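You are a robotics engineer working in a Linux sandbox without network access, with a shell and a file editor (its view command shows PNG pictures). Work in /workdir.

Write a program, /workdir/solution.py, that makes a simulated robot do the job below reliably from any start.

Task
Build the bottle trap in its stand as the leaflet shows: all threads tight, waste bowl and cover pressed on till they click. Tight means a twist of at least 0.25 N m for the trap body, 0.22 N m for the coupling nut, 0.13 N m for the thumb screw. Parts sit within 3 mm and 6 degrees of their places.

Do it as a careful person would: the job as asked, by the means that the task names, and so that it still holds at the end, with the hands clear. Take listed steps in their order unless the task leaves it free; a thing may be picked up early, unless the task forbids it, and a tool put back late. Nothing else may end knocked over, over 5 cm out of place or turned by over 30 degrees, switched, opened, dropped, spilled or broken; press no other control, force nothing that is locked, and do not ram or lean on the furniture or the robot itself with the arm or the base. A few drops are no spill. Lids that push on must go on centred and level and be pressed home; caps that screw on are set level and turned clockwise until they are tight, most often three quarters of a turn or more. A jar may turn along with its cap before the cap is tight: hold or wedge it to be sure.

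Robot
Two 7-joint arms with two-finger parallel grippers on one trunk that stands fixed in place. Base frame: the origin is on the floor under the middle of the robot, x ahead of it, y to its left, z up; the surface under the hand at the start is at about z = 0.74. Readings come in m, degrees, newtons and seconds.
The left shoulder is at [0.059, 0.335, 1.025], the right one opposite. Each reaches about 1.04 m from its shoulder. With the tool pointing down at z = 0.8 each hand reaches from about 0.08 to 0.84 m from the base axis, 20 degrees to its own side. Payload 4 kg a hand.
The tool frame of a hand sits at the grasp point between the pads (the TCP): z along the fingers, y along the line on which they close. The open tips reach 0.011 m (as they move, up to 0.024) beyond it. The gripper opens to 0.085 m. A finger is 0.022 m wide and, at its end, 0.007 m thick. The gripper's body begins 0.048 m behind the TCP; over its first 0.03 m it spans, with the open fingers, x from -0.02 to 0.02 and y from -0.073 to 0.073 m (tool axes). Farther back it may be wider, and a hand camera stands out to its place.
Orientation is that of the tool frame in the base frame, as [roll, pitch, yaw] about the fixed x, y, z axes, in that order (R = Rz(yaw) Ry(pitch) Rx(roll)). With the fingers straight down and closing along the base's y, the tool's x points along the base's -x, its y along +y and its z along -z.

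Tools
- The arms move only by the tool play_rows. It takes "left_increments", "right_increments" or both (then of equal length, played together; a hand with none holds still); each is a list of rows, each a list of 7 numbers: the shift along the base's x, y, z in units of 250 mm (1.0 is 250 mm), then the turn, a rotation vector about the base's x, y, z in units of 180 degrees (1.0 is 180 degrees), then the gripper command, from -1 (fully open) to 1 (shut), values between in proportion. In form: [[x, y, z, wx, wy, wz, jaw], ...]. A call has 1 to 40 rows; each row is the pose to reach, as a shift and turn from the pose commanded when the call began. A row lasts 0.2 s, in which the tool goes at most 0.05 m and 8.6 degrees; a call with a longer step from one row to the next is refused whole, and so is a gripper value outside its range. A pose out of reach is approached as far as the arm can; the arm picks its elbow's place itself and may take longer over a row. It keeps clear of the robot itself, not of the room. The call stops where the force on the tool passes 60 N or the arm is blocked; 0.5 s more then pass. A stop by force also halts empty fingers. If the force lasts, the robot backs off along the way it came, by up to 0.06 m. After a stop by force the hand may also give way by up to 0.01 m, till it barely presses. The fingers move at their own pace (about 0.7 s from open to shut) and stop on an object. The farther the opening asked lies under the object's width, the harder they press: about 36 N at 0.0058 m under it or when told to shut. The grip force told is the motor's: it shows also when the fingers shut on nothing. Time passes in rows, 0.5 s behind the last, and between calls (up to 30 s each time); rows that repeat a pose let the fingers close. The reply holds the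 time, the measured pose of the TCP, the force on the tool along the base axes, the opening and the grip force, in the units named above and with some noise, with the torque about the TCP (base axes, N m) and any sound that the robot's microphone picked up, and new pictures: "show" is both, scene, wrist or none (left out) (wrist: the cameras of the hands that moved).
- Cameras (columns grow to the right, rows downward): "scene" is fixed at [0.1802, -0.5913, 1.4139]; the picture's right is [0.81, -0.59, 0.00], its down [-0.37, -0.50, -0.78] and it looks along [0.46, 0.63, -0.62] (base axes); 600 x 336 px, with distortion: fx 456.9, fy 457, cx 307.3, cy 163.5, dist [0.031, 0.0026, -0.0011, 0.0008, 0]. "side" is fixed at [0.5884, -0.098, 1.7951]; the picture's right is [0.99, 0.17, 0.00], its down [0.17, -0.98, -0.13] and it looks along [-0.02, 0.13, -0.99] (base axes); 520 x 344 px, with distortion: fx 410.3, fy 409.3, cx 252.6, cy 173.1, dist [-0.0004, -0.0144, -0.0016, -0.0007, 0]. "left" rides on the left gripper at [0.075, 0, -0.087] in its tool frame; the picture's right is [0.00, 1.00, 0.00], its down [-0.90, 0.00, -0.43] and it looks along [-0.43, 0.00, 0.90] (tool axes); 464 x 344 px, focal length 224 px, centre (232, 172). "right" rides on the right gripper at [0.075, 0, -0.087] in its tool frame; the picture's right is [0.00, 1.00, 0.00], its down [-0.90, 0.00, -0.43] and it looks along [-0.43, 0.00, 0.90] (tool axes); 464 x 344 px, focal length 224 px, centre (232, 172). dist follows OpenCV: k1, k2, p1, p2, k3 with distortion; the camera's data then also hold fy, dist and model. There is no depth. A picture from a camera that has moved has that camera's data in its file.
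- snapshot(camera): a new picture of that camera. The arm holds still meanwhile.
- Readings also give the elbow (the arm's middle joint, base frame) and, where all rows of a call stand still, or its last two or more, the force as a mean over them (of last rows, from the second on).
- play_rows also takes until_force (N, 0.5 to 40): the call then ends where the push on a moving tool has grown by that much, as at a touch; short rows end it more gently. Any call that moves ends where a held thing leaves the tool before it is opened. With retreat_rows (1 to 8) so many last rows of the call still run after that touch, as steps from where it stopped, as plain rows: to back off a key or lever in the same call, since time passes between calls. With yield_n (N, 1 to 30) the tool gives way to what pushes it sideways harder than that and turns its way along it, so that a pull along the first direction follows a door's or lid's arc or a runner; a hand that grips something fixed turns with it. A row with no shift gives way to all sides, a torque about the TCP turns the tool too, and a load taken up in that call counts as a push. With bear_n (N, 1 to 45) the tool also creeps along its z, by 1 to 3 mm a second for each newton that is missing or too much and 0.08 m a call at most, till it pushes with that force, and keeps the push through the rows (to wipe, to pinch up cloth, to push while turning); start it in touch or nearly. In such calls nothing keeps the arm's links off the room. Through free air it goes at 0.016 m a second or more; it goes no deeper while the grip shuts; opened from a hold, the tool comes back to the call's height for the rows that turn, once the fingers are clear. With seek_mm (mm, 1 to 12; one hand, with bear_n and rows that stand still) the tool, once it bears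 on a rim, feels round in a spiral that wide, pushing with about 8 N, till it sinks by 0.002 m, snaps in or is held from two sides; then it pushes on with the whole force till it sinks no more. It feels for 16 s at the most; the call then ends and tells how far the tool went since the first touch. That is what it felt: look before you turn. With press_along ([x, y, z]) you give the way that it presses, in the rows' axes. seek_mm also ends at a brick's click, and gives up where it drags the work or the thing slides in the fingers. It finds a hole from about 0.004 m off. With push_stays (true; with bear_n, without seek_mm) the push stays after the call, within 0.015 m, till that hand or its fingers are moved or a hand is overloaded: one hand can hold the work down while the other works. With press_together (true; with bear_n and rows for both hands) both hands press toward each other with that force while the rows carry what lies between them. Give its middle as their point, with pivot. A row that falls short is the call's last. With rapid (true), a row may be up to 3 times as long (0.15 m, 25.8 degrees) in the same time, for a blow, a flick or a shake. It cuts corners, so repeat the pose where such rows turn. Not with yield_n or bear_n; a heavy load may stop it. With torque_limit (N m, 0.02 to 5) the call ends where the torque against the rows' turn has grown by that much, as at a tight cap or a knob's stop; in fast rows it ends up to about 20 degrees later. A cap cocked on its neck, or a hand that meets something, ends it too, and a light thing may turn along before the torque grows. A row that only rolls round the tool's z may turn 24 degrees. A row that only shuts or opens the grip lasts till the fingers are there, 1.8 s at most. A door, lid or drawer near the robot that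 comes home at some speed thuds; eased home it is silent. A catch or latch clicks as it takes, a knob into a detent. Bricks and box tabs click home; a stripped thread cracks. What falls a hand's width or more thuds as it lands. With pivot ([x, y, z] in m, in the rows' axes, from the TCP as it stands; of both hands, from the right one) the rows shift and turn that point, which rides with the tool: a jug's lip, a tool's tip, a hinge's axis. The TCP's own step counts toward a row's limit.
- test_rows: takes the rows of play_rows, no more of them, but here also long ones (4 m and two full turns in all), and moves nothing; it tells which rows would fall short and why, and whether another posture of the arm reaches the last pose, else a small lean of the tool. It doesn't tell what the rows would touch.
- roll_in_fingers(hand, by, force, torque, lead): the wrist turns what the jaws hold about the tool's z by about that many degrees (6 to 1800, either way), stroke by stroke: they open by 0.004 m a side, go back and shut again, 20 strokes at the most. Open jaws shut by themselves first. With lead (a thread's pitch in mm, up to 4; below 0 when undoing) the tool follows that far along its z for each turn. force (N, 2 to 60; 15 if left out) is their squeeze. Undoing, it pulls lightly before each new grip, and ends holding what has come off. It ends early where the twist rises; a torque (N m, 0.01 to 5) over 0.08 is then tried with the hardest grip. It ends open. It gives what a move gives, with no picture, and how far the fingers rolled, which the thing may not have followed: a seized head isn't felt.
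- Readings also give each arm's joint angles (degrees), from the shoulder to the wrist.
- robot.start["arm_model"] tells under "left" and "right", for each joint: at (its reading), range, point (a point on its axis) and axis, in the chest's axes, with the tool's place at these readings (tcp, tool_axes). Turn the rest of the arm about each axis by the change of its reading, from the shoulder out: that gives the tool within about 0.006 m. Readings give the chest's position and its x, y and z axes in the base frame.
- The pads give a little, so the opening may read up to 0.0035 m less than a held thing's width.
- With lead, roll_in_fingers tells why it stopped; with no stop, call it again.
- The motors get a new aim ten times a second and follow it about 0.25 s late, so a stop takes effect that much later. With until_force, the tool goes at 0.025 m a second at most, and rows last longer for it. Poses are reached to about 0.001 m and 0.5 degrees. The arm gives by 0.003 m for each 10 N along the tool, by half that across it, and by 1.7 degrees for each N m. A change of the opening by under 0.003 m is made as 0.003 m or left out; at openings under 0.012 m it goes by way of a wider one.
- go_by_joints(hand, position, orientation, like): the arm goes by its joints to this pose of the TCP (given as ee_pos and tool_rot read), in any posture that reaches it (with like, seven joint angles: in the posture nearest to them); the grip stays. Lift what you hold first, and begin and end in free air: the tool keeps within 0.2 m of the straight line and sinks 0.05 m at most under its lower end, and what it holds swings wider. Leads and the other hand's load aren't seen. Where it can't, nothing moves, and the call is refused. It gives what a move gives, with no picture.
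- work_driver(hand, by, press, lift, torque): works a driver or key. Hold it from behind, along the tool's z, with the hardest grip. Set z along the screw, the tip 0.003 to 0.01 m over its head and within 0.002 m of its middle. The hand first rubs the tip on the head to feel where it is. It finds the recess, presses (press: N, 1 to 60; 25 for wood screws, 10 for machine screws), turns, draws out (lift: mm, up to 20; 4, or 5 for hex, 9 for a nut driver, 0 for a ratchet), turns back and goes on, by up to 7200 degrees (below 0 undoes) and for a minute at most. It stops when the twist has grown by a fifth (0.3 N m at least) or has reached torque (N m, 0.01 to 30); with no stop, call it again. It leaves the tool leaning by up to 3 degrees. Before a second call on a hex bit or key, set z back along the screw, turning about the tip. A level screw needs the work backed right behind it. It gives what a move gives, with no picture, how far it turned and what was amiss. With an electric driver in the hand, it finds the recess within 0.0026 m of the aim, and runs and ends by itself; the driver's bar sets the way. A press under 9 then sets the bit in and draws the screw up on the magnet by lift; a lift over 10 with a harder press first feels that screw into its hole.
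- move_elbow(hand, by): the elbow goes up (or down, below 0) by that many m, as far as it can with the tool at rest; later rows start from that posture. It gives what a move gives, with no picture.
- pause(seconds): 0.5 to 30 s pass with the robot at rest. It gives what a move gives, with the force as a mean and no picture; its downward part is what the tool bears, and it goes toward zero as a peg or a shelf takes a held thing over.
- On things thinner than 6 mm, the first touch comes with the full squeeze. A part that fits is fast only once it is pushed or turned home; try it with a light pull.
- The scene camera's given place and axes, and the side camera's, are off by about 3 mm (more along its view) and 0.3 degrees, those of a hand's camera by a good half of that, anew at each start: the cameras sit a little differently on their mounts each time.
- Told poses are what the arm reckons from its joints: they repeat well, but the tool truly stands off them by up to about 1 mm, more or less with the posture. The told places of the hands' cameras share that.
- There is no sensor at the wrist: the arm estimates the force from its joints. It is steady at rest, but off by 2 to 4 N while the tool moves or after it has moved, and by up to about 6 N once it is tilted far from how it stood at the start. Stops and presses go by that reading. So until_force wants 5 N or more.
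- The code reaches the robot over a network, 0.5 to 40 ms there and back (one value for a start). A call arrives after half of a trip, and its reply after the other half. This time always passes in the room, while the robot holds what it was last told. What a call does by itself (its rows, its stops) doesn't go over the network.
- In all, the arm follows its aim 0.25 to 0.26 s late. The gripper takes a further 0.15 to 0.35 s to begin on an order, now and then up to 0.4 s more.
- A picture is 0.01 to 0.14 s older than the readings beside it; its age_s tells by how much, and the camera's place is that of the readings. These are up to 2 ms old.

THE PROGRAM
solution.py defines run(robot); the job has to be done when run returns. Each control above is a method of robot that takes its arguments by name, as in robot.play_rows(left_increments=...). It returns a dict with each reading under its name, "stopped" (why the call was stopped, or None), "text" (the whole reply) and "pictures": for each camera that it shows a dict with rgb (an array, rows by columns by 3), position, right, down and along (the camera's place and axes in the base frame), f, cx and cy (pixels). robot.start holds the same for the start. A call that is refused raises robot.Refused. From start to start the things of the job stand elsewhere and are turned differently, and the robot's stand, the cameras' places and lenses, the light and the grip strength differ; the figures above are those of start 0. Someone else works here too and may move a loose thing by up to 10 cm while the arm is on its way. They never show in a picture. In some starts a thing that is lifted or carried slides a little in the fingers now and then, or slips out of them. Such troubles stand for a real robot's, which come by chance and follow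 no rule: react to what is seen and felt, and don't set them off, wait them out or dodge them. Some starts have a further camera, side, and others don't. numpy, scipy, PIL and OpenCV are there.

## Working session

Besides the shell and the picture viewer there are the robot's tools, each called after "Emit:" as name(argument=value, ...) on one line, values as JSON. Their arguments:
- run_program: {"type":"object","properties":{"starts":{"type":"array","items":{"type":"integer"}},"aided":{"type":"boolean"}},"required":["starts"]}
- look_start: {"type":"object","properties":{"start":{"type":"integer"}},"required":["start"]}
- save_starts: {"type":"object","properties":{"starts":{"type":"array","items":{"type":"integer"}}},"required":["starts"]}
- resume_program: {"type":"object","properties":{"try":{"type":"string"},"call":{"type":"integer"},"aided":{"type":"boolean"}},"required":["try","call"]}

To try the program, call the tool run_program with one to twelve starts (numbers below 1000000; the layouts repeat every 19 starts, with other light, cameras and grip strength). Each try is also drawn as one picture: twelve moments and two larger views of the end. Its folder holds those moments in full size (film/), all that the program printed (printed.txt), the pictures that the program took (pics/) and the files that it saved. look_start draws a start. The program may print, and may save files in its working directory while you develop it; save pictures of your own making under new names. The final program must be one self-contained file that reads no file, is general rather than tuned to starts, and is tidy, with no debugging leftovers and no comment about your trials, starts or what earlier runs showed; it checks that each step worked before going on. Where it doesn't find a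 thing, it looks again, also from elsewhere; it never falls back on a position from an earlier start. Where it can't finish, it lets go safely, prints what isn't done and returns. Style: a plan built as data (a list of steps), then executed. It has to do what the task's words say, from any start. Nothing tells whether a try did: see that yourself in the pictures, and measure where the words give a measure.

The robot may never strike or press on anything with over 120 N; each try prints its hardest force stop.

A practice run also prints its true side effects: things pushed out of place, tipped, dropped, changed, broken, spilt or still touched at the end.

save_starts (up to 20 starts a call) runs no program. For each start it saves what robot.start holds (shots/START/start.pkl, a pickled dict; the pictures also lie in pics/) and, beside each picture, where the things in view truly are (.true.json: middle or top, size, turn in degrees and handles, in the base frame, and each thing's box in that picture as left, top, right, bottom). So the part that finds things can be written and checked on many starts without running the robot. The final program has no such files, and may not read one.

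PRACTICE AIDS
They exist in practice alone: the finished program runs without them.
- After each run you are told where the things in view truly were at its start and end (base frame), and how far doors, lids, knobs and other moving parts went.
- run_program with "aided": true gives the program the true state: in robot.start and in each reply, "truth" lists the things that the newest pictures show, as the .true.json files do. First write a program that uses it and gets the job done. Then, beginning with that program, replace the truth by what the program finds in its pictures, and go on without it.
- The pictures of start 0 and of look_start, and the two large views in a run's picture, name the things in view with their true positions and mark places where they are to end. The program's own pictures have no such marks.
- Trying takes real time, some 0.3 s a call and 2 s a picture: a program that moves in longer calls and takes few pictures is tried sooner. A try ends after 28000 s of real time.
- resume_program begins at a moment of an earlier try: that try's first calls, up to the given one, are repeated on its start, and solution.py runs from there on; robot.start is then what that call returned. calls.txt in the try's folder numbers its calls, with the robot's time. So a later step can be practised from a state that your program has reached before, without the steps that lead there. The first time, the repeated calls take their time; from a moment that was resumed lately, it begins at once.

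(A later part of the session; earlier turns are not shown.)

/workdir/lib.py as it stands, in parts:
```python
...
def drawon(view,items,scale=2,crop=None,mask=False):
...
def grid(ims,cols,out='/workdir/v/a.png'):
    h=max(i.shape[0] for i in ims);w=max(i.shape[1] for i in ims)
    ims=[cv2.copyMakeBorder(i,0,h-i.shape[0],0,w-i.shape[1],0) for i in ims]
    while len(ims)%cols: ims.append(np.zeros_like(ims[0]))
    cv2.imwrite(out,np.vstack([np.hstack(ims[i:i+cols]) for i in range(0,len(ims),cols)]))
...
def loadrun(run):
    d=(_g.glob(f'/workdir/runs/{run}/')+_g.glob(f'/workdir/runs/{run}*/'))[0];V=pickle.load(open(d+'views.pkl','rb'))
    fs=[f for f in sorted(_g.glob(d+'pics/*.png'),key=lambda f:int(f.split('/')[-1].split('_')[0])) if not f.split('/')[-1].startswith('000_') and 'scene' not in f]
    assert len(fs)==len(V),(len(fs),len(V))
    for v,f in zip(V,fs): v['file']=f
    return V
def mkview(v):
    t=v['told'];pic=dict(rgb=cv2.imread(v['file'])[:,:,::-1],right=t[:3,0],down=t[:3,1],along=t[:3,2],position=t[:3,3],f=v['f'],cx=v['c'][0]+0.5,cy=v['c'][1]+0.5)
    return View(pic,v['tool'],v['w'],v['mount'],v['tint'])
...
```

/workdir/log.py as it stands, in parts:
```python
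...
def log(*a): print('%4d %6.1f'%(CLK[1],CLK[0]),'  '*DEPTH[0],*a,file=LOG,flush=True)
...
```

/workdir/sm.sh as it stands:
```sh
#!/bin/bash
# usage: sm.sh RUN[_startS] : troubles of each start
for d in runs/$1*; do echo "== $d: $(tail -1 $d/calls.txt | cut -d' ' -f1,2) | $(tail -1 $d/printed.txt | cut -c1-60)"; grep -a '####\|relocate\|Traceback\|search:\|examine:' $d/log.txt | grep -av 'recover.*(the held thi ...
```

Emit:
run_program(starts=[89,90,91,92,93,94,95,96,97,98], aided=true)

```text
start 89: the program ran to its end; ended at 1256 s after 737 calls; force stops 0; side effects: none; picture: runs/066_start89/film.png
truly, at the start (base frame, m): trap cup middle [0.535, 0.136, 0.785], turned -71.0 degrees; hair sieve middle [0.479, -0.103, 0.78], turned 95.0 degrees; cup seal middle [0.641, 0.131, 0.765], turned -90.0 degrees; dip pipe middle [0.539, 0.261, 0.819], turned -54.0 degrees; pipe washer middle [0.461, 0.221, 0.766], turned -90.0 degrees; slip ring middle [0.461, 0.306, 0.765], turned -90.0 degrees; waste gasket middle [0.551, -0.129, 0.765], turned -90.0 degrees; fibre washer middle [0.641, -0.129, 0.765], turned -90.0 degrees; waste strainer middle [0.461, -0.219, 0.765], turned -90.0 degrees; trap body middle [0.648, 0.246, 0.781], turned -43.0 degrees; coupling nut middle [0.459, 0.01, 0.77], turned -56.0 degrees; waste bowl middle [0.488, -0.313, 0.78], turned 171.0 degrees; thumb screw middle [0.632, -0.282, 0.765], turned -109.0 degrees; waste cover middle [0.641, -0.219, 0.765], turned -90.0 degrees; trap stand middle [0.586, 0.001, 0.773], turned -90.0 degrees; trap parts board middle [0.546, 0.001, 0.759], turned -90.0 degrees
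truly, at the end (base frame, m): trap cup middle [0.587, 0.001, 0.805], turned -153.0 degrees; hair sieve middle [0.587, 0.001, 0.819], turned 147.0 degrees; cup seal middle [0.586, 0.002, 0.818], turned -106.0 degrees; dip pipe middle [0.586, 0.0, 0.888], turned -131.0 degrees; pipe washer middle [0.148, -0.109, 0.066], turned 9.0 degrees; slip ring middle [0.461, 0.306, 0.765], turned -90.0 degrees; waste gasket middle [0.551, -0.129, 0.765], turned -90.0 degrees; fibre washer middle [0.641, -0.129, 0.765], turned -90.0 degrees; waste strainer middle [0.461, -0.219, 0.765], turned -90.0 degrees; trap body middle [0.588, -0.019, 0.859], turned -87.0 degrees; coupling nut middle [0.459, 0.01, 0.77], turned -56.0 degrees; waste bowl middle [0.488, -0.313, 0.78], turned 171.0 degrees; thumb screw middle [0.63, -0.282, 0.765], turned 173.0 degrees; waste cover middle [0.641, -0.219, 0.765], turned -90.0 degrees; cup divider middle [0.6, 0.635, 0.806], turned -90.0 degrees; brown mailer left front ear middle [0.42, -0.561, 0.741], turned to -0.0 degrees (shut 90.0, open 0.0)
truly, parts that move: brown mailer left inner wall turns from 90 (shut) to 0 (open) degrees: 0 at the start, 0 to 0 on the way, 0 at the end; brown mailer left wall top turns from 90 (shut) to 0 (open) degrees: 0 at the start, 0 to 0 on the way, 0 at the end; brown mailer left front ear turns from 90 (shut) to 0 (open) degrees: -0 at the start, -0 to -0 on the way, -0 at the end; brown mailer left outer wall turns from 90 (shut) to 0 (open) degrees: -0 at the start, -0 to -0 on the way, -0 at the end
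Stopped: the left hand did not arrive (it fell short). Not done: place the pipe washer, place the slip ring, place the coupling nut, screw the coupling nut, place the waste bowl, press the waste bowl, place the waste gasket, place the fibre washer, place the waste strainer, place the thumb screw, wring the thumb screw, place the waste cover, press the waste cover

start 90: the program ran to its end; ended at 2360 s after 1663 calls; force stops 0; side effects: none; picture: runs/066_start90/film.png
truly, at the start (base frame, m): trap cup middle [0.454, 0.097, 0.785], turned -19.0 degrees; hair sieve middle [0.551, 0.131, 0.78], turned -90.0 degrees; cup seal middle [0.641, 0.131, 0.765], turned -90.0 degrees; dip pipe middle [0.619, 0.227, 0.819], turned 167.0 degrees; pipe washer middle [0.461, 0.221, 0.766], turned -90.0 degrees; slip ring middle [0.461, 0.306, 0.765], turned -90.0 degrees; waste gasket middle [0.551, -0.129, 0.765], turned -90.0 degrees; fibre washer middle [0.641, -0.129, 0.765], turned -90.0 degrees; waste strainer middle [0.675, -0.225, 0.765], turned -99.0 degrees; trap body middle [0.682, 0.349, 0.777], turned 21.0 degrees; coupling nut middle [0.557, 0.347, 0.77], turned 91.0 degrees; waste bowl middle [0.461, -0.129, 0.78], turned -90.0 degrees; thumb screw middle [0.492, -0.285, 0.765], turned -33.0 degrees; waste cover middle [0.559, -0.315, 0.765], turned 27.0 degrees; fudge box middle [0.596, -0.412, 0.749], turned -3.0 degrees; trap stand middle [0.586, 0.001, 0.773], turned -90.0 degrees
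truly, at the end (base frame, m): trap cup middle [0.587, 0.001, 0.805], turned -32.0 degrees; hair sieve middle [0.587, 0.002, 0.819], turned -162.0 degrees; cup seal middle [0.587, 0.001, 0.818], turned -122.0 degrees; dip pipe middle [0.587, 0.001, 0.888], turned 46.0 degrees; pipe washer middle [0.587, 0.0, 0.903], turned -131.0 degrees; slip ring middle [0.586, 0.0, 0.909], turned -122.0 degrees; waste gasket middle [0.587, 0.0, 0.976], turned -93.0 degrees; fibre washer middle [0.587, 0.0, 0.981], turned -138.0 degrees; waste strainer middle [0.587, 0.0, 0.976], turned -25.0 degrees; trap body middle [0.588, -0.019, 0.859], turned -86.0 degrees; coupling nut middle [0.587, 0.001, 0.901], turned -2.0 degrees; waste bowl middle [0.587, 0.001, 0.958], turned -32.0 degrees; thumb screw middle [0.587, 0.001, 0.979], turned 54.0 degrees; waste cover middle [0.587, 0.001, 0.999], turned -56.0 degrees; cup divider middle [0.593, 0.634, 0.806], turned -90.0 degrees; brown mailer left front ear middle [0.42, -0.561, 0.741], turned to -0.0 degrees (shut 90.0, open 0.0)
truly, parts that move: brown mailer left inner wall turns from 90 (shut) to 0 (open) degrees: 0 at the start, 0 to 0 on the way, 0 at the end; brown mailer left wall top turns from 90 (shut) to 0 (open) degrees: 0 at the start, 0 to 0 on the way, 0 at the end; brown mailer left front ear turns from 90 (shut) to 0 (open) degrees: -0 at the start, -0 to -0 on the way, -0 at the end; brown mailer left outer wall turns from 90 (shut) to 0 (open) degrees: -0 at the start, -0 to -0 on the way, -0 at the end
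The bottle trap is built.

start 91: the program ran to its end; ended at 3101 s after 2145 calls; force stops 0; side effects: none; picture: runs/066_start91/film.png
truly, at the start (base frame, m): trap cup middle [0.461, 0.081, 0.785], turned -90.0 degrees; hair sieve middle [0.545, 0.116, 0.78], turned -60.0 degrees; cup seal middle [0.641, 0.081, 0.765], turned -90.0 degrees; dip pipe middle [0.454, -0.037, 0.819], turned 178.0 degrees; pipe washer middle [0.461, 0.171, 0.766], turned -90.0 degrees; slip ring middle [0.461, 0.256, 0.765], turned -90.0 degrees; waste gasket middle [0.551, -0.179, 0.765], turned -90.0 degrees; fibre washer middle [0.641, -0.179, 0.765], turned -90.0 degrees; waste strainer middle [0.49, -0.359, 0.765], turned -153.0 degrees; trap body middle [0.644, 0.208, 0.781], turned 67.0 degrees; coupling nut middle [0.551, 0.256, 0.77], turned -90.0 degrees; waste bowl middle [0.458, -0.138, 0.78], turned -27.0 degrees; thumb screw middle [0.517, -0.291, 0.765], turned 56.0 degrees; waste cover middle [0.624, -0.317, 0.765], turned -123.0 degrees; trap stand middle [0.586, -0.049, 0.773], turned -90.0 degrees; trap parts board middle [0.546, -0.049, 0.759], turned -90.0 degrees
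truly, at the end (base frame, m): trap cup middle [0.587, -0.048, 0.805], turned -33.0 degrees; hair sieve middle [0.587, -0.049, 0.819], turned -140.0 degrees; cup seal middle [0.587, -0.049, 0.818], turned -107.0 degrees; dip pipe middle [0.588, -0.048, 0.888], turned -140.0 degrees; pipe washer middle [0.588, -0.048, 0.903], turned -119.0 degrees; slip ring middle [0.587, -0.048, 0.909], turned -55.0 degrees; waste gasket middle [0.588, -0.048, 0.976], turned 17.0 degrees; fibre washer middle [0.588, -0.048, 0.981], turned 40.0 degrees; waste strainer middle [0.587, -0.048, 0.976], turned -85.0 degrees; trap body middle [0.587, -0.068, 0.859], turned -90.0 degrees; coupling nut middle [0.587, -0.048, 0.901], turned 171.0 degrees; waste bowl middle [0.588, -0.048, 0.958], turned 34.0 degrees; thumb screw middle [0.588, -0.048, 0.979], turned -2.0 degrees; waste cover middle [0.488, -0.056, 0.765], turned -146.0 degrees; cup divider middle [0.593, 0.584, 0.806], turned -90.0 degrees; brown mailer left front ear middle [0.42, -0.611, 0.741], turned to -0.0 degrees (shut 90.0, open 0.0)
truly, parts that move: brown mailer left inner wall turns from 90 (shut) to 0 (open) degrees: 0 at the start, 0 to 0 on the way, 0 at the end; brown mailer left wall top turns from 90 (shut) to 0 (open) degrees: 0 at the start, 0 to 0 on the way, 0 at the end; brown mailer left front ear turns from 90 (shut) to 0 (open) degrees: -0 at the start, -0 to -0 on the way, -0 at the end
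Stopped: the fingers missed the waste cover. Not done: place the waste cover, press the waste cover

start 92: the program ran to its end; ended at 1406 s after 952 calls; force stops 0; side effects: st washer on the floor; picture: runs/066_start92/film.png
truly, at the start (base frame, m): trap cup middle [0.461, 0.181, 0.785], turned -90.0 degrees; hair sieve middle [0.551, 0.181, 0.78], turned -90.0 degrees; cup seal middle [0.641, 0.181, 0.765], turned -90.0 degrees; dip pipe middle [0.632, 0.396, 0.819], turned 87.0 degrees; pipe washer middle [0.461, 0.271, 0.766], turned -90.0 degrees; slip ring middle [0.461, 0.356, 0.765], turned -90.0 degrees; waste gasket middle [0.551, -0.079, 0.765], turned -90.0 degrees; fibre washer middle [0.641, -0.079, 0.765], turned -90.0 degrees; waste strainer middle [0.458, 0.028, 0.765], turned -60.0 degrees; trap body middle [0.667, 0.309, 0.779], turned 4.0 degrees; coupling nut middle [0.571, 0.4, 0.77], turned -3.0 degrees; waste bowl middle [0.482, -0.252, 0.78], turned 30.0 degrees; thumb screw middle [0.458, -0.182, 0.765], turned 78.0 degrees; waste cover middle [0.678, -0.196, 0.765], turned 42.0 degrees; trap stand middle [0.586, 0.051, 0.773], turned -90.0 degrees; trap parts board middle [0.546, 0.051, 0.759], turned -90.0 degrees
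truly, at the end (base frame, m): trap cup middle [0.587, 0.051, 0.805], turned -152.0 degrees; hair sieve middle [0.587, 0.05, 0.819], turned 94.0 degrees; cup seal middle [0.586, 0.051, 0.818], turned -108.0 degrees; dip pipe middle [0.587, 0.051, 0.888], turned 157.0 degrees; pipe washer middle [-0.467, 0.535, 0.021], turned -34.0 degrees; slip ring middle [0.461, 0.356, 0.765], turned -90.0 degrees; waste gasket middle [0.551, -0.079, 0.765], turned -90.0 degrees; fibre washer middle [0.641, -0.079, 0.765], turned -90.0 degrees; waste strainer middle [0.458, 0.028, 0.765], turned -60.0 degrees; trap body middle [0.588, 0.031, 0.859], turned -86.0 degrees; coupling nut middle [0.571, 0.4, 0.77], turned -3.0 degrees; waste bowl middle [0.482, -0.252, 0.78], turned 30.0 degrees; thumb screw middle [0.459, -0.18, 0.765], turned 70.0 degrees; waste cover middle [0.678, -0.196, 0.765], turned 42.0 degrees; brown mailer left front ear middle [0.419, -0.511, 0.741], turned to -0.0 degrees (shut 90.0, open 0.0); cup divider middle [0.593, 0.684, 0.806], turned -90.0 degrees
truly, parts that move: brown mailer left front ear turns from 90 (shut) to 0 (open) degrees: -0 at the start, -0 to -0 on the way, -0 at the end; brown mailer left wall top turns from 90 (shut) to 0 (open) degrees: 0 at the start, 0 to 0 on the way, 0 at the end; brown mailer left outer wall turns from 90 (shut) to 0 (open) degrees: -0 at the start, -0 to -0 on the way, -0 at the end; brown mailer left inner wall turns from 90 (shut) to 0 (open) degrees: 0 at the start, 0 to 0 on the way, 0 at the end
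Stopped: not to be seen: pipe washer. Not done: place the pipe washer, place the slip ring, place the coupling nut, screw the coupling nut, place the waste bowl, press the waste bowl, place the waste gasket, place the fibre washer, place the waste strainer, place the thumb screw, wring the thumb screw, place the waste cover, press the waste cover

start 93: the program ran to its end; ended at 2305 s after 1533 calls; force stops 0; side effects: none; picture: runs/066_start93/film.png
truly, at the start (base frame, m): trap cup middle [0.461, 0.081, 0.785], turned -90.0 degrees; hair sieve middle [0.454, -0.027, 0.78], turned -120.0 degrees; cup seal middle [0.641, 0.081, 0.765], turned -90.0 degrees; dip pipe middle [0.551, 0.171, 0.819], turned -90.0 degrees; pipe washer middle [0.461, 0.171, 0.766], turned -90.0 degrees; slip ring middle [0.461, 0.256, 0.765], turned -90.0 degrees; waste gasket middle [0.551, -0.179, 0.765], turned -90.0 degrees; fibre washer middle [0.641, -0.179, 0.765], turned -90.0 degrees; waste strainer middle [0.461, -0.269, 0.765], turned -90.0 degrees; trap body middle [0.693, 0.248, 0.776], turned -43.0 degrees; coupling nut middle [0.563, 0.089, 0.77], turned -140.0 degrees; waste bowl middle [0.548, -0.264, 0.78], turned -31.0 degrees; thumb screw middle [0.6, -0.353, 0.765], turned -27.0 degrees; waste cover middle [0.67, -0.287, 0.765], turned 8.0 degrees; trap stand middle [0.586, -0.049, 0.773], turned -90.0 degrees; trap parts board middle [0.546, -0.049, 0.759], turned -90.0 degrees
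truly, at the end (base frame, m): trap cup middle [0.587, -0.048, 0.805], turned 148.0 degrees; hair sieve middle [0.586, -0.049, 0.819], turned -74.0 degrees; cup seal middle [0.586, -0.048, 0.818], turned 128.0 degrees; dip pipe middle [0.587, -0.048, 0.888], turned 164.0 degrees; pipe washer middle [0.587, -0.048, 0.903], turned -123.0 degrees; slip ring middle [0.587, -0.048, 0.909], turned 133.0 degrees; waste gasket middle [0.608, -0.027, 0.949], turned -60.0 degrees; fibre washer middle [0.641, -0.179, 0.765], turned -90.0 degrees; waste strainer middle [0.461, -0.269, 0.765], turned -90.0 degrees; trap body middle [0.59, -0.068, 0.859], turned -82.0 degrees; coupling nut middle [0.587, -0.048, 0.901], turned -100.0 degrees; waste bowl middle [0.587, -0.048, 0.958], turned 45.0 degrees; thumb screw middle [0.602, -0.354, 0.765], turned -25.0 degrees; waste cover middle [0.67, -0.287, 0.765], turned 8.0 degrees; cup divider middle [0.593, 0.584, 0.806], turned -90.0 degrees; brown mailer left front ear middle [0.419, -0.611, 0.741], turned to -0.0 degrees (shut 90.0, open 0.0)
truly, parts that move: brown mailer left inner wall turns from 90 (shut) to 0 (open) degrees: 0 at the start, 0 to 0 on the way, 0 at the end; brown mailer left wall top turns from 90 (shut) to 0 (open) degrees: 0 at the start, 0 to 0 on the way, 0 at the end; brown mailer left front ear turns from 90 (shut) to 0 (open) degrees: -0 at the start, -0 to -0 on the way, -0 at the end
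Stopped: not to be seen: waste gasket. Not done: place the waste gasket, place the fibre washer, place the waste strainer, place the thumb screw, wring the thumb screw, place the waste cover, press the waste cover

start 94: the program ran to its end; ended at 1848 s after 1205 calls; force stops 0; side effects: none; picture: runs/066_start94/film.png
truly, at the start (base frame, m): trap cup middle [0.455, 0.065, 0.785], turned 151.0 degrees; hair sieve middle [0.537, 0.108, 0.78], turned 76.0 degrees; cup seal middle [0.641, 0.081, 0.765], turned -90.0 degrees; dip pipe middle [0.528, 0.193, 0.819], turned -95.0 degrees; pipe washer middle [0.461, 0.171, 0.766], turned -90.0 degrees; slip ring middle [0.461, 0.256, 0.765], turned -90.0 degrees; waste gasket middle [0.551, -0.179, 0.765], turned -90.0 degrees; fibre washer middle [0.641, -0.179, 0.765], turned -90.0 degrees; waste strainer middle [0.461, -0.269, 0.765], turned -90.0 degrees; trap body middle [0.64, 0.192, 0.781], turned -126.0 degrees; coupling nut middle [0.611, 0.299, 0.77], turned -55.0 degrees; waste bowl middle [0.452, -0.057, 0.78], turned 79.0 degrees; thumb screw middle [0.456, -0.2, 0.765], turned 23.0 degrees; waste cover middle [0.55, -0.327, 0.765], turned 69.0 degrees; trap stand middle [0.586, -0.049, 0.773], turned -90.0 degrees; trap parts board middle [0.546, -0.049, 0.759], turned -90.0 degrees
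truly, at the end (base frame, m): trap cup middle [0.587, -0.048, 0.805], turned 88.0 degrees; hair sieve middle [0.587, -0.048, 0.819], turned 10.0 degrees; cup seal middle [0.586, -0.048, 0.818], turned -79.0 degrees; dip pipe middle [0.586, -0.049, 0.888], turned -170.0 degrees; pipe washer middle [0.587, -0.048, 0.903], turned -113.0 degrees; slip ring middle [0.543, -0.09, 0.778], turned 6.0 degrees; waste gasket middle [0.628, -0.264, 0.758], turned -89.0 degrees; fibre washer middle [0.628, -0.346, 0.758], turned -87.0 degrees; waste strainer middle [0.461, -0.269, 0.765], turned -90.0 degrees; trap body middle [0.588, -0.069, 0.859], turned -86.0 degrees; coupling nut middle [0.611, 0.299, 0.77], turned -55.0 degrees; waste bowl middle [0.435, 0.066, 0.78], turned 79.0 degrees; thumb screw middle [0.436, -0.316, 0.765], turned 63.0 degrees; waste cover middle [0.55, -0.327, 0.765], turned 69.0 degrees; cup divider middle [0.593, 0.584, 0.806], turned -90.0 degrees; brown mailer left front ear middle [0.419, -0.611, 0.741], turned to -0.0 degrees (shut 90.0, open 0.0)
truly, parts that move: brown mailer left inner wall turns from 90 (shut) to 0 (open) degrees: 0 at the start, 0 to 0 on the way, 0 at the end; brown mailer left wall top turns from 90 (shut) to 0 (open) degrees: 0 at the start, 0 to 0 on the way, 0 at the end; brown mailer left front ear turns from 90 (shut) to 0 (open) degrees: -0 at the start, -0 to -0 on the way, -0 at the end
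Stopped: no hand can get at the slip ring. Not done: place the slip ring, place the coupling nut, screw the coupling nut, place the waste bowl, press the waste bowl, place the waste gasket, place the fibre washer, place the waste strainer, place the thumb screw, wring the thumb screw, place the waste cover, press the waste cover

start 95: the program ran to its end; ended at 2057 s after 1505 calls; force stops 0; side effects: none; picture: runs/066_start95/film.png
truly, at the start (base frame, m): trap cup middle [0.511, 0.181, 0.785], turned -90.0 degrees; hair sieve middle [0.601, 0.181, 0.78], turned -90.0 degrees; cup seal middle [0.691, 0.181, 0.765], turned -90.0 degrees; dip pipe middle [0.513, 0.086, 0.819], turned -21.0 degrees; pipe washer middle [0.511, 0.271, 0.766], turned -90.0 degrees; slip ring middle [0.511, 0.356, 0.765], turned -90.0 degrees; waste gasket middle [0.601, -0.079, 0.765], turned -90.0 degrees; fibre washer middle [0.691, -0.079, 0.765], turned -90.0 degrees; waste strainer middle [0.553, -0.219, 0.765], turned 159.0 degrees; trap body middle [0.691, 0.291, 0.794], turned 90.0 degrees; coupling nut middle [0.576, 0.321, 0.77], turned 169.0 degrees; waste bowl middle [0.511, -0.079, 0.78], turned -90.0 degrees; thumb screw middle [0.705, -0.267, 0.765], turned -179.0 degrees; waste cover middle [0.638, -0.216, 0.765], turned 0.0 degrees; fudge box middle [0.646, -0.362, 0.749], turned -3.0 degrees; trap stand middle [0.636, 0.051, 0.773], turned -90.0 degrees
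truly, at the end (base frame, m): trap cup middle [0.638, 0.05, 0.805], turned -151.0 degrees; hair sieve middle [0.639, 0.05, 0.819], turned -170.0 degrees; cup seal middle [0.639, 0.05, 0.818], turned -88.0 degrees; dip pipe middle [0.638, 0.05, 0.888], turned -87.0 degrees; pipe washer middle [0.639, 0.05, 0.903], turned -76.0 degrees; waste gasket middle [0.639, 0.049, 0.976], turned -106.0 degrees; fibre washer middle [0.639, 0.049, 0.981], turned -38.0 degrees; waste strainer middle [0.638, 0.05, 0.976], turned -164.0 degrees; trap body middle [0.64, 0.03, 0.859], turned -86.0 degrees; coupling nut middle [0.639, 0.05, 0.901], turned 77.0 degrees; waste bowl middle [0.638, 0.05, 0.958], turned -133.0 degrees; thumb screw middle [0.638, 0.05, 0.979], turned 100.0 degrees; waste cover middle [0.638, 0.05, 0.999], turned 44.0 degrees; brown mailer left front ear middle [0.469, -0.511, 0.741], turned to -0.0 degrees (shut 90.0, open 0.0); brown mailer front wall middle [0.468, -0.627, 0.741], turned to 0.0 degrees (shut 90.0, open 0.0); brown mailer left outer wall middle [0.558, -0.502, 0.741], turned to -0.0 degrees (shut 90.0, open 0.0)
truly, parts that move: brown mailer left front ear turns from 90 (shut) to 0 (open) degrees: -0 at the start, -0 to -0 on the way, -0 at the end; brown mailer left wall top turns from 90 (shut) to 0 (open) degrees: 0 at the start, 0 to 0 on the way, 0 at the end; brown mailer front wall turns from 90 (shut) to 0 (open) degrees: 0 at the start, 0 to 0 on the way, 0 at the end; brown mailer left inner wall turns from 90 (shut) to 0 (open) degrees: 0 at the start, 0 to 0 on the way, 0 at the end; brown mailer left outer wall turns from 90 (shut) to 0 (open) degrees: -0 at the start, -0 to -0 on the way, -0 at the end
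The bottle trap is built.

start 96: the program ran to its end; ended at 907 s after 573 calls; force stops 0; side effects: none; picture: runs/066_start96/film.png
truly, at the start (base frame, m): trap cup middle [0.459, -0.011, 0.785], turned -23.0 degrees; hair sieve middle [0.491, 0.117, 0.78], turned 179.0 degrees; cup seal middle [0.641, 0.131, 0.765], turned -90.0 degrees; dip pipe middle [0.547, 0.255, 0.819], turned 146.0 degrees; pipe washer middle [0.461, 0.221, 0.766], turned -90.0 degrees; slip ring middle [0.461, 0.306, 0.765], turned -90.0 degrees; waste gasket middle [0.551, -0.129, 0.765], turned -90.0 degrees; fibre washer middle [0.641, -0.129, 0.765], turned -90.0 degrees; waste strainer middle [0.487, -0.256, 0.765], turned -54.0 degrees; trap body middle [0.641, 0.241, 0.794], turned 90.0 degrees; coupling nut middle [0.641, 0.339, 0.77], turned 60.0 degrees; waste bowl middle [0.461, -0.129, 0.78], turned -90.0 degrees; thumb screw middle [0.662, -0.206, 0.765], turned 86.0 degrees; waste cover middle [0.632, -0.294, 0.765], turned -53.0 degrees; trap stand middle [0.586, 0.001, 0.773], turned -90.0 degrees; trap parts board middle [0.546, 0.001, 0.759], turned -90.0 degrees
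truly, at the end (base frame, m): trap cup middle [0.587, 0.001, 0.805], turned -32.0 degrees; hair sieve middle [0.587, 0.001, 0.819], turned 114.0 degrees; cup seal middle [0.587, 0.0, 0.818], turned -119.0 degrees; dip pipe middle [0.586, 0.001, 0.888], turned 75.0 degrees; pipe washer middle [0.598, 0.016, 0.936], turned 155.0 degrees; slip ring middle [0.461, 0.306, 0.765], turned -90.0 degrees; waste gasket middle [0.551, -0.129, 0.765], turned -90.0 degrees; fibre washer middle [0.641, -0.129, 0.765], turned -90.0 degrees; waste strainer middle [0.487, -0.256, 0.765], turned -54.0 degrees; trap body middle [0.589, -0.019, 0.859], turned -84.0 degrees; coupling nut middle [0.641, 0.339, 0.77], turned 60.0 degrees; waste bowl middle [0.461, -0.129, 0.78], turned -90.0 degrees; thumb screw middle [0.66, -0.206, 0.765], turned 169.0 degrees; waste cover middle [0.632, -0.294, 0.765], turned -53.0 degrees; cup divider middle [0.593, 0.634, 0.806], turned -90.0 degrees; brown mailer left front ear middle [0.42, -0.561, 0.741], turned to -0.0 degrees (shut 90.0, open 0.0)
truly, parts that move: brown mailer left inner wall turns from 90 (shut) to 0 (open) degrees: 0 at the start, 0 to 0 on the way, 0 at the end; brown mailer left wall top turns from 90 (shut) to 0 (open) degrees: 0 at the start, 0 to 0 on the way, 0 at the end; brown mailer left front ear turns from 90 (shut) to 0 (open) degrees: -0 at the start, -0 to -0 on the way, -0 at the end; brown mailer left outer wall turns from 90 (shut) to 0 (open) degrees: -0 at the start, -0 to -0 on the way, -0 at the end
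Stopped: not to be seen: pipe washer. Not done: place the pipe washer, place the slip ring, place the coupling nut, screw the coupling nut, place the waste bowl, press the waste bowl, place the waste gasket, place the fibre washer, place the waste strainer, place the thumb screw, wring the thumb screw, place the waste cover, press the waste cover

start 97: the program ran to its end; ended at 1353 s after 862 calls; force stops 0; side effects: none; picture: runs/066_start97/film.png
truly, at the start (base frame, m): trap cup middle [0.461, 0.181, 0.785], turned -90.0 degrees; hair sieve middle [0.551, 0.181, 0.78], turned -90.0 degrees; cup seal middle [0.641, 0.181, 0.765], turned -90.0 degrees; dip pipe middle [0.623, 0.267, 0.819], turned -53.0 degrees; pipe washer middle [0.461, 0.271, 0.766], turned -90.0 degrees; slip ring middle [0.461, 0.356, 0.765], turned -90.0 degrees; waste gasket middle [0.551, -0.079, 0.765], turned -90.0 degrees; fibre washer middle [0.641, -0.079, 0.765], turned -90.0 degrees; waste strainer middle [0.456, -0.228, 0.765], turned 28.0 degrees; trap body middle [0.637, 0.352, 0.781], turned -2.0 degrees; coupling nut middle [0.543, 0.391, 0.77], turned -122.0 degrees; waste bowl middle [0.461, -0.079, 0.78], turned -90.0 degrees; thumb screw middle [0.477, 0.039, 0.765], turned 21.0 degrees; waste cover middle [0.667, -0.196, 0.765], turned 148.0 degrees; trap stand middle [0.586, 0.051, 0.773], turned -90.0 degrees; trap parts board middle [0.546, 0.051, 0.759], turned -90.0 degrees
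truly, at the end (base frame, m): trap cup middle [0.584, 0.052, 0.805], turned -152.0 degrees; hair sieve middle [0.584, 0.052, 0.819], turned 56.0 degrees; cup seal middle [0.585, 0.052, 0.818], turned -106.0 degrees; dip pipe middle [0.793, -0.169, 0.759], turned 4.0 degrees; pipe washer middle [0.461, 0.271, 0.766], turned -90.0 degrees; slip ring middle [0.461, 0.356, 0.765], turned -90.0 degrees; waste gasket middle [0.551, -0.079, 0.765], turned -90.0 degrees; fibre washer middle [0.602, -0.245, 0.758], turned -105.0 degrees; waste strainer middle [0.456, -0.228, 0.765], turned 28.0 degrees; trap body middle [0.586, 0.032, 0.859], turned -85.0 degrees; coupling nut middle [0.543, 0.391, 0.77], turned -122.0 degrees; waste bowl middle [0.461, -0.079, 0.78], turned -90.0 degrees; thumb screw middle [0.476, 0.041, 0.765], turned 107.0 degrees; waste cover middle [0.601, -0.19, 0.765], turned 117.0 degrees; brown mailer left front ear middle [0.419, -0.511, 0.741], turned to -0.0 degrees (shut 90.0, open 0.0); brown mailer left outer wall middle [0.508, -0.502, 0.741], turned to -0.0 degrees (shut 90.0, open 0.0)
truly, parts that move: brown mailer left front ear turns from 90 (shut) to 0 (open) degrees: -0 at the start, -0 to -0 on the way, -0 at the end; brown mailer left wall top turns from 90 (shut) to 0 (open) degrees: 0 at the start, 0 to 0 on the way, 0 at the end; brown mailer front wall turns from 90 (shut) to 0 (open) degrees: 0 at the start, 0 to 0 on the way, 0 at the end; brown mailer left inner wall turns from 90 (shut) to 0 (open) degrees: 0 at the start, 0 to 0 on the way, 0 at the end; brown mailer left outer wall turns from 90 (shut) to 0 (open) degrees: -0 at the start, -0 to -0 on the way, -0 at the end
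Stopped: no hand can get at the dip pipe. Not done: place the dip pipe, place the pipe washer, place the slip ring, place the coupling nut, screw the coupling nut, place the waste bowl, press the waste bowl, place the waste gasket, place the fibre washer, place the waste strainer, place the thumb screw, wring the thumb screw, place the waste cover, press the waste cover

start 98: the program ran to its end; ended at 1887 s after 1185 calls; force stops 0; side effects: st bowl on the floor; st screw on the floor; picture: runs/066_start98/film.png
truly, at the start (base frame, m): trap cup middle [0.511, 0.081, 0.785], turned -90.0 degrees; hair sieve middle [0.586, 0.11, 0.78], turned -15.0 degrees; cup seal middle [0.691, 0.081, 0.765], turned -90.0 degrees; dip pipe middle [0.601, 0.171, 0.819], turned -90.0 degrees; pipe washer middle [0.511, 0.171, 0.766], turned -90.0 degrees; slip ring middle [0.511, 0.256, 0.765], turned -90.0 degrees; waste gasket middle [0.601, -0.179, 0.765], turned -90.0 degrees; fibre washer middle [0.691, -0.179, 0.765], turned -90.0 degrees; waste strainer middle [0.526, -0.265, 0.765], turned -136.0 degrees; trap body middle [0.679, 0.189, 0.781], turned -93.0 degrees; coupling nut middle [0.686, 0.299, 0.77], turned -109.0 degrees; waste bowl middle [0.685, -0.343, 0.78], turned 93.0 degrees; thumb screw middle [0.53, -0.153, 0.765], turned -88.0 degrees; waste cover middle [0.537, -0.365, 0.765], turned -23.0 degrees; trap stand middle [0.636, -0.049, 0.773], turned -90.0 degrees; trap parts board middle [0.596, -0.049, 0.759], turned -90.0 degrees
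truly, at the end (base frame, m): trap cup middle [0.637, -0.048, 0.805], turned -29.0 degrees; hair sieve middle [0.638, -0.048, 0.819], turned 38.0 degrees; cup seal middle [0.638, -0.048, 0.818], turned 172.0 degrees; dip pipe middle [0.637, -0.048, 0.888], turned 159.0 degrees; pipe washer middle [0.637, -0.048, 0.903], turned -90.0 degrees; slip ring middle [0.637, -0.048, 0.909], turned -166.0 degrees; waste gasket middle [0.602, -0.177, 0.765], turned -83.0 degrees; fibre washer middle [0.691, -0.179, 0.765], turned -90.0 degrees; waste strainer middle [0.526, -0.265, 0.765], turned -136.0 degrees; trap body middle [0.638, -0.068, 0.859], turned -87.0 degrees; coupling nut middle [0.637, -0.048, 0.901], turned 169.0 degrees; waste bowl middle [0.258, -0.282, 0.026], turned 67.0 degrees; thumb screw middle [0.284, -0.642, 0.009], turned -175.0 degrees; waste cover middle [0.537, -0.365, 0.765], turned -23.0 degrees; brown mailer left front ear middle [0.47, -0.611, 0.741], turned to -0.0 degrees (shut 90.0, open 0.0); cup divider middle [0.643, 0.584, 0.806], turned -90.0 degrees
truly, parts that move: brown mailer left inner wall turns from 90 (shut) to 0 (open) degrees: 0 at the start, 0 to 0 on the way, 0 at the end; brown mailer left front ear turns from 90 (shut) to 0 (open) degrees: -0 at the start, -0 to -0 on the way, -0 at the end
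Stopped: not to be seen: waste bowl. Not done: place the waste bowl, press the waste bowl, place the waste gasket, place the fibre washer, place the waste strainer, place the thumb screw, wring the thumb screw, place the waste cover, press the waste cover
```

```bash
cd /workdir; ls runs | tail -3; for s in 89 91 94 97; do N=50 W=160 ./sm.sh 066_start$s | tail -22; done
```

```text
066_start96
066_start97
066_start98
153 #### DROP cup seal foot [590.3 2.2 857.9] from tower 5
155 the cup seal has left the fingers
174 examine: False 0.42/0.54 [587.1 1.7 832.2] yaw -14.9 tilt 25.9 TRUE [589. 1.] yaw -101.0 tilt 26 z [0.818, 0.849]
202 examine: True 0.64/0.54 [586. 1.2 816.2] yaw -15.0 tilt 0.0 TRUE [586. 2.] yaw -103.0 tilt 0 z [0.816, 0.821]
202 relocate trap body, {upright: True}
202 relocate trap body, {}
232 search: [trap body, [658. 286.3 788.7] yaw -44.0 tilt 89.6, TRUE [646. 245.] yaw -44.0 tilt 90 z [0.741, 0.821]]
232 the fingers met something beside the trap body
235 relocate trap body, {upright: True}
235 relocate trap body, {}
277 search: [trap body, [451.7 186.5 787.7] yaw -12.0 tilt 91.0, TRUE [464. 144.] yaw -13.0 tilt 90 z [0.741, 0.821]]
277 relocate trap body, {upright: True}
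326 search: [trap body, [452.5 153.1 756.2] yaw 61.2 tilt 0.1, TRUE [453. 154.] yaw 61.0 tilt 0 z [0.756, 0.832]]
524 #### DROP pipe washer foot [584.8 -6.9 965.2] from tower 7
526 the pipe washer has left the fingers
543 examine: False 0.03/0.60 ABSENT TRUE [ 148. -109.] yaw 9.0 tilt 90 z [0.042, 0.09]
622 Lostnot to be seen: pipe washer
637 examine: False 0.03/0.60 ABSENT TRUE [ 148. -109.] yaw 9.0 tilt 90 z [0.042, 0.09]
713 search: [pipe washer, [624.2 566.3 754.9] yaw 2.6 tilt 49.1, TRUE [ 148. -109.] yaw 9.0 tilt 90 z [0.042, 0.09]]
719 it fell short
723 it fell short
731 it fell short
770 examine: False 0.82/0.60 [585.5 -48.7 947.5] yaw -29.7 tilt 19.2 TRUE [586. -47.] yaw -114.0 tilt 19 z [0.939, 0.96]
770 Misplacedthe pipe washer does not sit right
802 examine: True 0.81/0.60 [586.1 -49.1 899.7] yaw -30.0 tilt 0.0 TRUE [586. -48.] yaw -112.0 tilt 0 z [0.9, 0.907]
826 the slip ring has left the fingers
842 examine: False 0.07/0.67 ABSENT TRUE [472. 251.] yaw -87.0 tilt 0 z [0.763, 0.768]
855 search: [slip ring, [472.8 250.3 763.3] yaw -0.0 tilt 0.0, TRUE [472. 251.] yaw -87.0 tilt 0 z [0.763, 0.768]]
884 #### DROP slip ring foot [590.6 -47.5 966.4] from tower 4
886 the slip ring has left the fingers
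902 examine: False 0.32/0.67 [588.4 -49.5 943.6] yaw 29.9 tilt 41.9 TRUE [593. -46.] yaw -64.0 tilt 50 z [0.926, 0.97]
930 examine: False 0.74/0.67 [587.2 -48.8 947.8] yaw 31.2 tilt 21.8 TRUE [587. -49.] yaw -49.0 tilt 22 z [0.939, 0.959]
930 Misplacedthe slip ring does not sit right
955 examine: True 0.76/0.67 [586.5 -49.2 906.7] yaw 29.9 tilt 0.0 TRUE [586. -48.] yaw -47.0 tilt 0 z [0.907, 0.912]
1193 search: [thumb screw, [ 538. -284.8 764.9] yaw 105.6 tilt 90.0, TRUE [ 516. -289.] yaw 104.0 tilt 90 z [0.754, 0.776]]
1193 moved: thumb screw
1222 #### DROP waste gasket foot [582. -50.5 996.3] from tower 5
1224 the waste gasket has left the fingers
1241 examine: False 0.42/0.79 [584.6 -49.3 980.5] yaw 105.0 tilt 10.8 TRUE [585. -48.] yaw 19.0 tilt 11 z [0.974, 0.99]
1268 examine: False 0.51/0.79 [585.9 -48.6 979.9] yaw 104.5 tilt 9.6 TRUE [586. -48.] yaw 20.0 tilt 9 z [0.973, 0.99]
1268 Misplacedthe waste gasket does not sit right
1295 examine: True 0.62/0.79 [587.3 -48.8 974.1] yaw 104.8 tilt 0.0 TRUE [587. -47.] yaw 20.0 tilt 0 z [0.974, 0.979]
1313 search: [waste cover, [ 624.5 -318.2 756.3] yaw 0.0 tilt 0.0, TRUE [ 624. -317.] yaw -123.0 tilt 0 z [0.756, 0.775]]
1313 moved: waste cover
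845 search: [slip ring, [542.7 -89. 775.7] yaw -0.0 tilt 0.0, TRUE [543. -90.] yaw 6.0 tilt 180 z [0.776, 0.781]]
845 shove #### slip ring
845 shove: #### False
845 relocate waste gasket, {}
889 search: [waste gasket, [ 626.8 -262.5 756.3] yaw -0.0 tilt 0.0, TRUE [ 628. -264.] yaw -89.0 tilt 0 z [0.756, 0.761]]
889 relocate slip ring, {}
903 search: [slip ring, [542.6 -89.2 775.7] yaw -0.0 tilt 0.0, TRUE [543. -90.] yaw 6.0 tilt 180 z [0.776, 0.781]]
903 shove #### slip ring
903 shove: #### False
903 relocate waste bowl, {}
949 search: [waste bowl, [434.5 68.3 756.3] yaw -0.2 tilt 0.0, TRUE [435. 66.] yaw 79.0 tilt 0 z [0.756, 0.804]]
949 relocate slip ring, {}
964 search: [slip ring, [542.8 -89.1 775.7] yaw -0.0 tilt 0.0, TRUE [543. -90.] yaw 6.0 tilt 180 z [0.776, 0.781]]
964 shove #### slip ring
964 shove: #### False
964 relocate fibre washer, {}
1013 search: [fibre washer, [ 627.1 -345. 756.7] yaw -0.1 tilt 1.0, TRUE [ 628. -346.] yaw -87.0 tilt 0 z [0.756, 0.76]]
1013 relocate slip ring, {}
1026 search: [slip ring, [542.6 -89.2 775.7] yaw -0.0 tilt 0.0, TRUE [543. -90.] yaw 6.0 tilt 180 z [0.776, 0.781]]
1026 shove #### slip ring
1026 shove: #### False
1026 relocate thumb screw, {}
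631 search: [dip pipe, [ 797.1 -232.4 756.7] yaw 3.0 tilt 87.8, TRUE [ 793. -169.] yaw 4.0 tilt 87 z [0.731, 0.788]]
631 shove #### dip pipe
631 shove: #### False
631 relocate fibre washer, {}
668 search: [fibre washer, [ 601.9 -246. 756.2] yaw 0.0 tilt 0.0, TRUE [ 602. -245.] yaw -105.0 tilt 0 z [0.756, 0.76]]
668 relocate dip pipe, {upright: True}
668 relocate dip pipe, {}
681 search: [dip pipe, [ 797.3 -232.3 756.3] yaw 2.7 tilt 87.5, TRUE [ 793. -169.] yaw 4.0 tilt 87 z [0.731, 0.788]]
681 shove #### dip pipe
681 shove: #### False
681 relocate waste cover, {}
729 search: [waste cover, [ 600.8 -190.8 756.2] yaw 0.0 tilt 0.0, TRUE [ 601. -190.] yaw 117.0 tilt 0 z [0.756, 0.775]]
729 relocate dip pipe, {upright: True}
729 relocate dip pipe, {}
741 search: [dip pipe, [ 797.7 -232.4 756.9] yaw 3.6 tilt 87.9, TRUE [ 793. -169.] yaw 4.0 tilt 87 z [0.731, 0.788]]
741 shove #### dip pipe
741 shove: #### False
741 shove #### dip pipe
741 shove: #### False
741 no hand can get at the dip pipe
745 relocate dip pipe, {upright: True}
745 relocate dip pipe, {}
```

```bash
cd /workdir && N=200 W=170 ./sm.sh 066_start91 | tail -32; N=200 W=170 ./sm.sh 066_start94 | sed -n '1,30p' | tail -14
```

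```text
1727 shove #### waste cover
1748 search: [waste cover, [488.1 -57.4 791.4] yaw -0.0 tilt 180.0, TRUE [488. -56.] yaw -146.0 tilt 180 z [0.756, 0.775]]
1748 shove: #### True
1748 turn_over #### waste cover
1766 the fingers missed the waste cover
1784 examine: False 0.12/0.67 ABSENT TRUE [488. -56.] yaw -146.0 tilt 180 z [0.756, 0.775]
1797 search: [waste cover, [488.2 -57.4 791.4] yaw 0.1 tilt 180.0, TRUE [488. -56.] yaw -146.0 tilt 180 z [0.756, 0.775]]
1797 turn_over #### waste cover
1822 the fingers missed the waste cover
1838 examine: False 0.10/0.67 ABSENT TRUE [488. -56.] yaw -146.0 tilt 180 z [0.756, 0.775]
1851 search: [waste cover, [488.3 -57.3 791.4] yaw 0.0 tilt 180.0, TRUE [488. -56.] yaw -146.0 tilt 180 z [0.756, 0.775]]
1851 turn_over #### waste cover
1873 the fingers missed the waste cover
1890 examine: False 0.11/0.67 ABSENT TRUE [488. -56.] yaw -146.0 tilt 180 z [0.756, 0.775]
1903 search: [waste cover, [488. -57.3 791.4] yaw -0.0 tilt 180.0, TRUE [488. -56.] yaw -146.0 tilt 180 z [0.756, 0.775]]
1903 turn_over #### waste cover
1926 the fingers missed the waste cover
1942 examine: False 0.12/0.67 ABSENT TRUE [488. -56.] yaw -146.0 tilt 180 z [0.756, 0.775]
1955 search: [waste cover, [488.3 -57.5 791.4] yaw -0.0 tilt 180.0, TRUE [488. -56.] yaw -146.0 tilt 180 z [0.756, 0.775]]
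1955 turn_over #### waste cover
1980 the fingers missed the waste cover
1997 examine: False 0.13/0.67 ABSENT TRUE [488. -56.] yaw -146.0 tilt 180 z [0.756, 0.775]
2010 search: [waste cover, [488.2 -57.4 791.4] yaw -0.0 tilt 180.0, TRUE [488. -56.] yaw -146.0 tilt 180 z [0.756, 0.775]]
2010 turn_over #### waste cover
2032 the fingers missed the waste cover
2049 examine: False 0.11/0.67 ABSENT TRUE [488. -56.] yaw -146.0 tilt 180 z [0.756, 0.775]
2062 search: [waste cover, [488.2 -57.5 791.4] yaw 0.0 tilt 180.0, TRUE [488. -56.] yaw -146.0 tilt 180 z [0.756, 0.775]]
2062 turn_over #### waste cover
2084 the fingers missed the waste cover
2102 examine: False 0.12/0.67 ABSENT TRUE [488. -56.] yaw -146.0 tilt 180 z [0.756, 0.775]
2115 search: [waste cover, [488. -57.2 791.4] yaw -0.1 tilt 180.0, TRUE [488. -56.] yaw -146.0 tilt 180 z [0.756, 0.775]]
2115 turn_over #### waste cover
427 the trap body has left the fingers
445 examine: False 0.07/0.75 ABSENT TRUE [461. 68.] yaw -68.0 tilt 90 z [0.741, 0.821]
461 search: [trap body, [489. 102.2 788.2] yaw -67.9 tilt 89.8, TRUE [461. 68.] yaw -68.0 tilt 90 z [0.741, 0.821]]
461 relocate trap body, {upright: True}
509 search: [trap body, [444.8 77.3 756.3] yaw -27.1 tilt 0.2, TRUE [445. 75.] yaw -27.0 tilt 0 z [0.756, 0.832]]
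529 search: [trap body, [484. 106.4 756.4] yaw -25.1 tilt 0.2, TRUE [485. 104.] yaw -25.0 tilt 0 z [0.756, 0.832]]
529 moved: trap body
768 examine: True 0.77/0.56 [586.4 -47. 899.7] yaw -29.9 tilt 0.0 TRUE [587. -48.] yaw -113.0 tilt 0 z [0.9, 0.907]
799 #### DROP slip ring foot [581.4 -50.2 965.1] from tower 5
801 the slip ring has left the fingers
819 examine: False 0.07/0.62 ABSENT TRUE [543. -90.] yaw 6.0 tilt 180 z [0.776, 0.781]
832 search: [slip ring, [542.5 -89.2 775.7] yaw -0.0 tilt 0.0, TRUE [543. -90.] yaw 6.0 tilt 180 z [0.776, 0.781]]
832 relocate slip ring, {}
845 search: [slip ring, [542.7 -89. 775.7] yaw -0.0 tilt 0.0, TRUE [543. -90.] yaw 6.0 tilt 180 z [0.776, 0.781]]
```

```bash
cd /workdir && N=200 W=150 ./sm.sh 066_start93 | tail -6; N=200 W=150 ./sm.sh 066_start96 | tail -6; python - <<'E'
from lib import *
import re
ims=[]
for run in ('066_start93','066_start96'):
    c=[int(l.split()[0]) for l in open(f'runs/{run}/log.txt') if ' examine: ' in l][-1]
    for v in [v for v in loadrun(run) if v['call']<=c][-3:]: ims.append(drawon(mkview(v),[],scale=1.3))
grid(ims,3)
E
```

```text
1315 the fingers met something beside the waste gasket
1331 examine: False 0.29/0.80 [596.4 -35.7 978.9] yaw 150.5 tilt 31.4 TRUE [593. -34.] yaw 30.0 tilt 40 z [0.949, 1.005]
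1351 the fingers missed the waste gasket
1369 examine: False 0.20/0.80 ABSENT TRUE [608. -27.] yaw -60.0 tilt 94 z [0.912, 0.986]
1441 Lostnot to be seen: waste gasket
1457 examine: False 0.20/0.80 ABSENT TRUE [608. -27.] yaw -60.0 tilt 94 z [0.912, 0.986]
196 examine: True 0.62/0.49 [587. 0.1 816.3] yaw -14.8 tilt 0.0 TRUE [586. 1.] yaw -117.0 tilt 0 z [0.816, 0.821]
395 #### DROP pipe washer foot [596.2 9.7 964.3] from tower 14
397 the pipe washer has left the fingers
415 examine: False 0.18/0.57 ABSENT TRUE [598. 16.] yaw 155.0 tilt 87 z [0.911, 0.96]
485 Lostnot to be seen: pipe washer
500 examine: False 0.17/0.57 ABSENT TRUE [598. 16.] yaw 155.0 tilt 87 z [0.911, 0.96]
```

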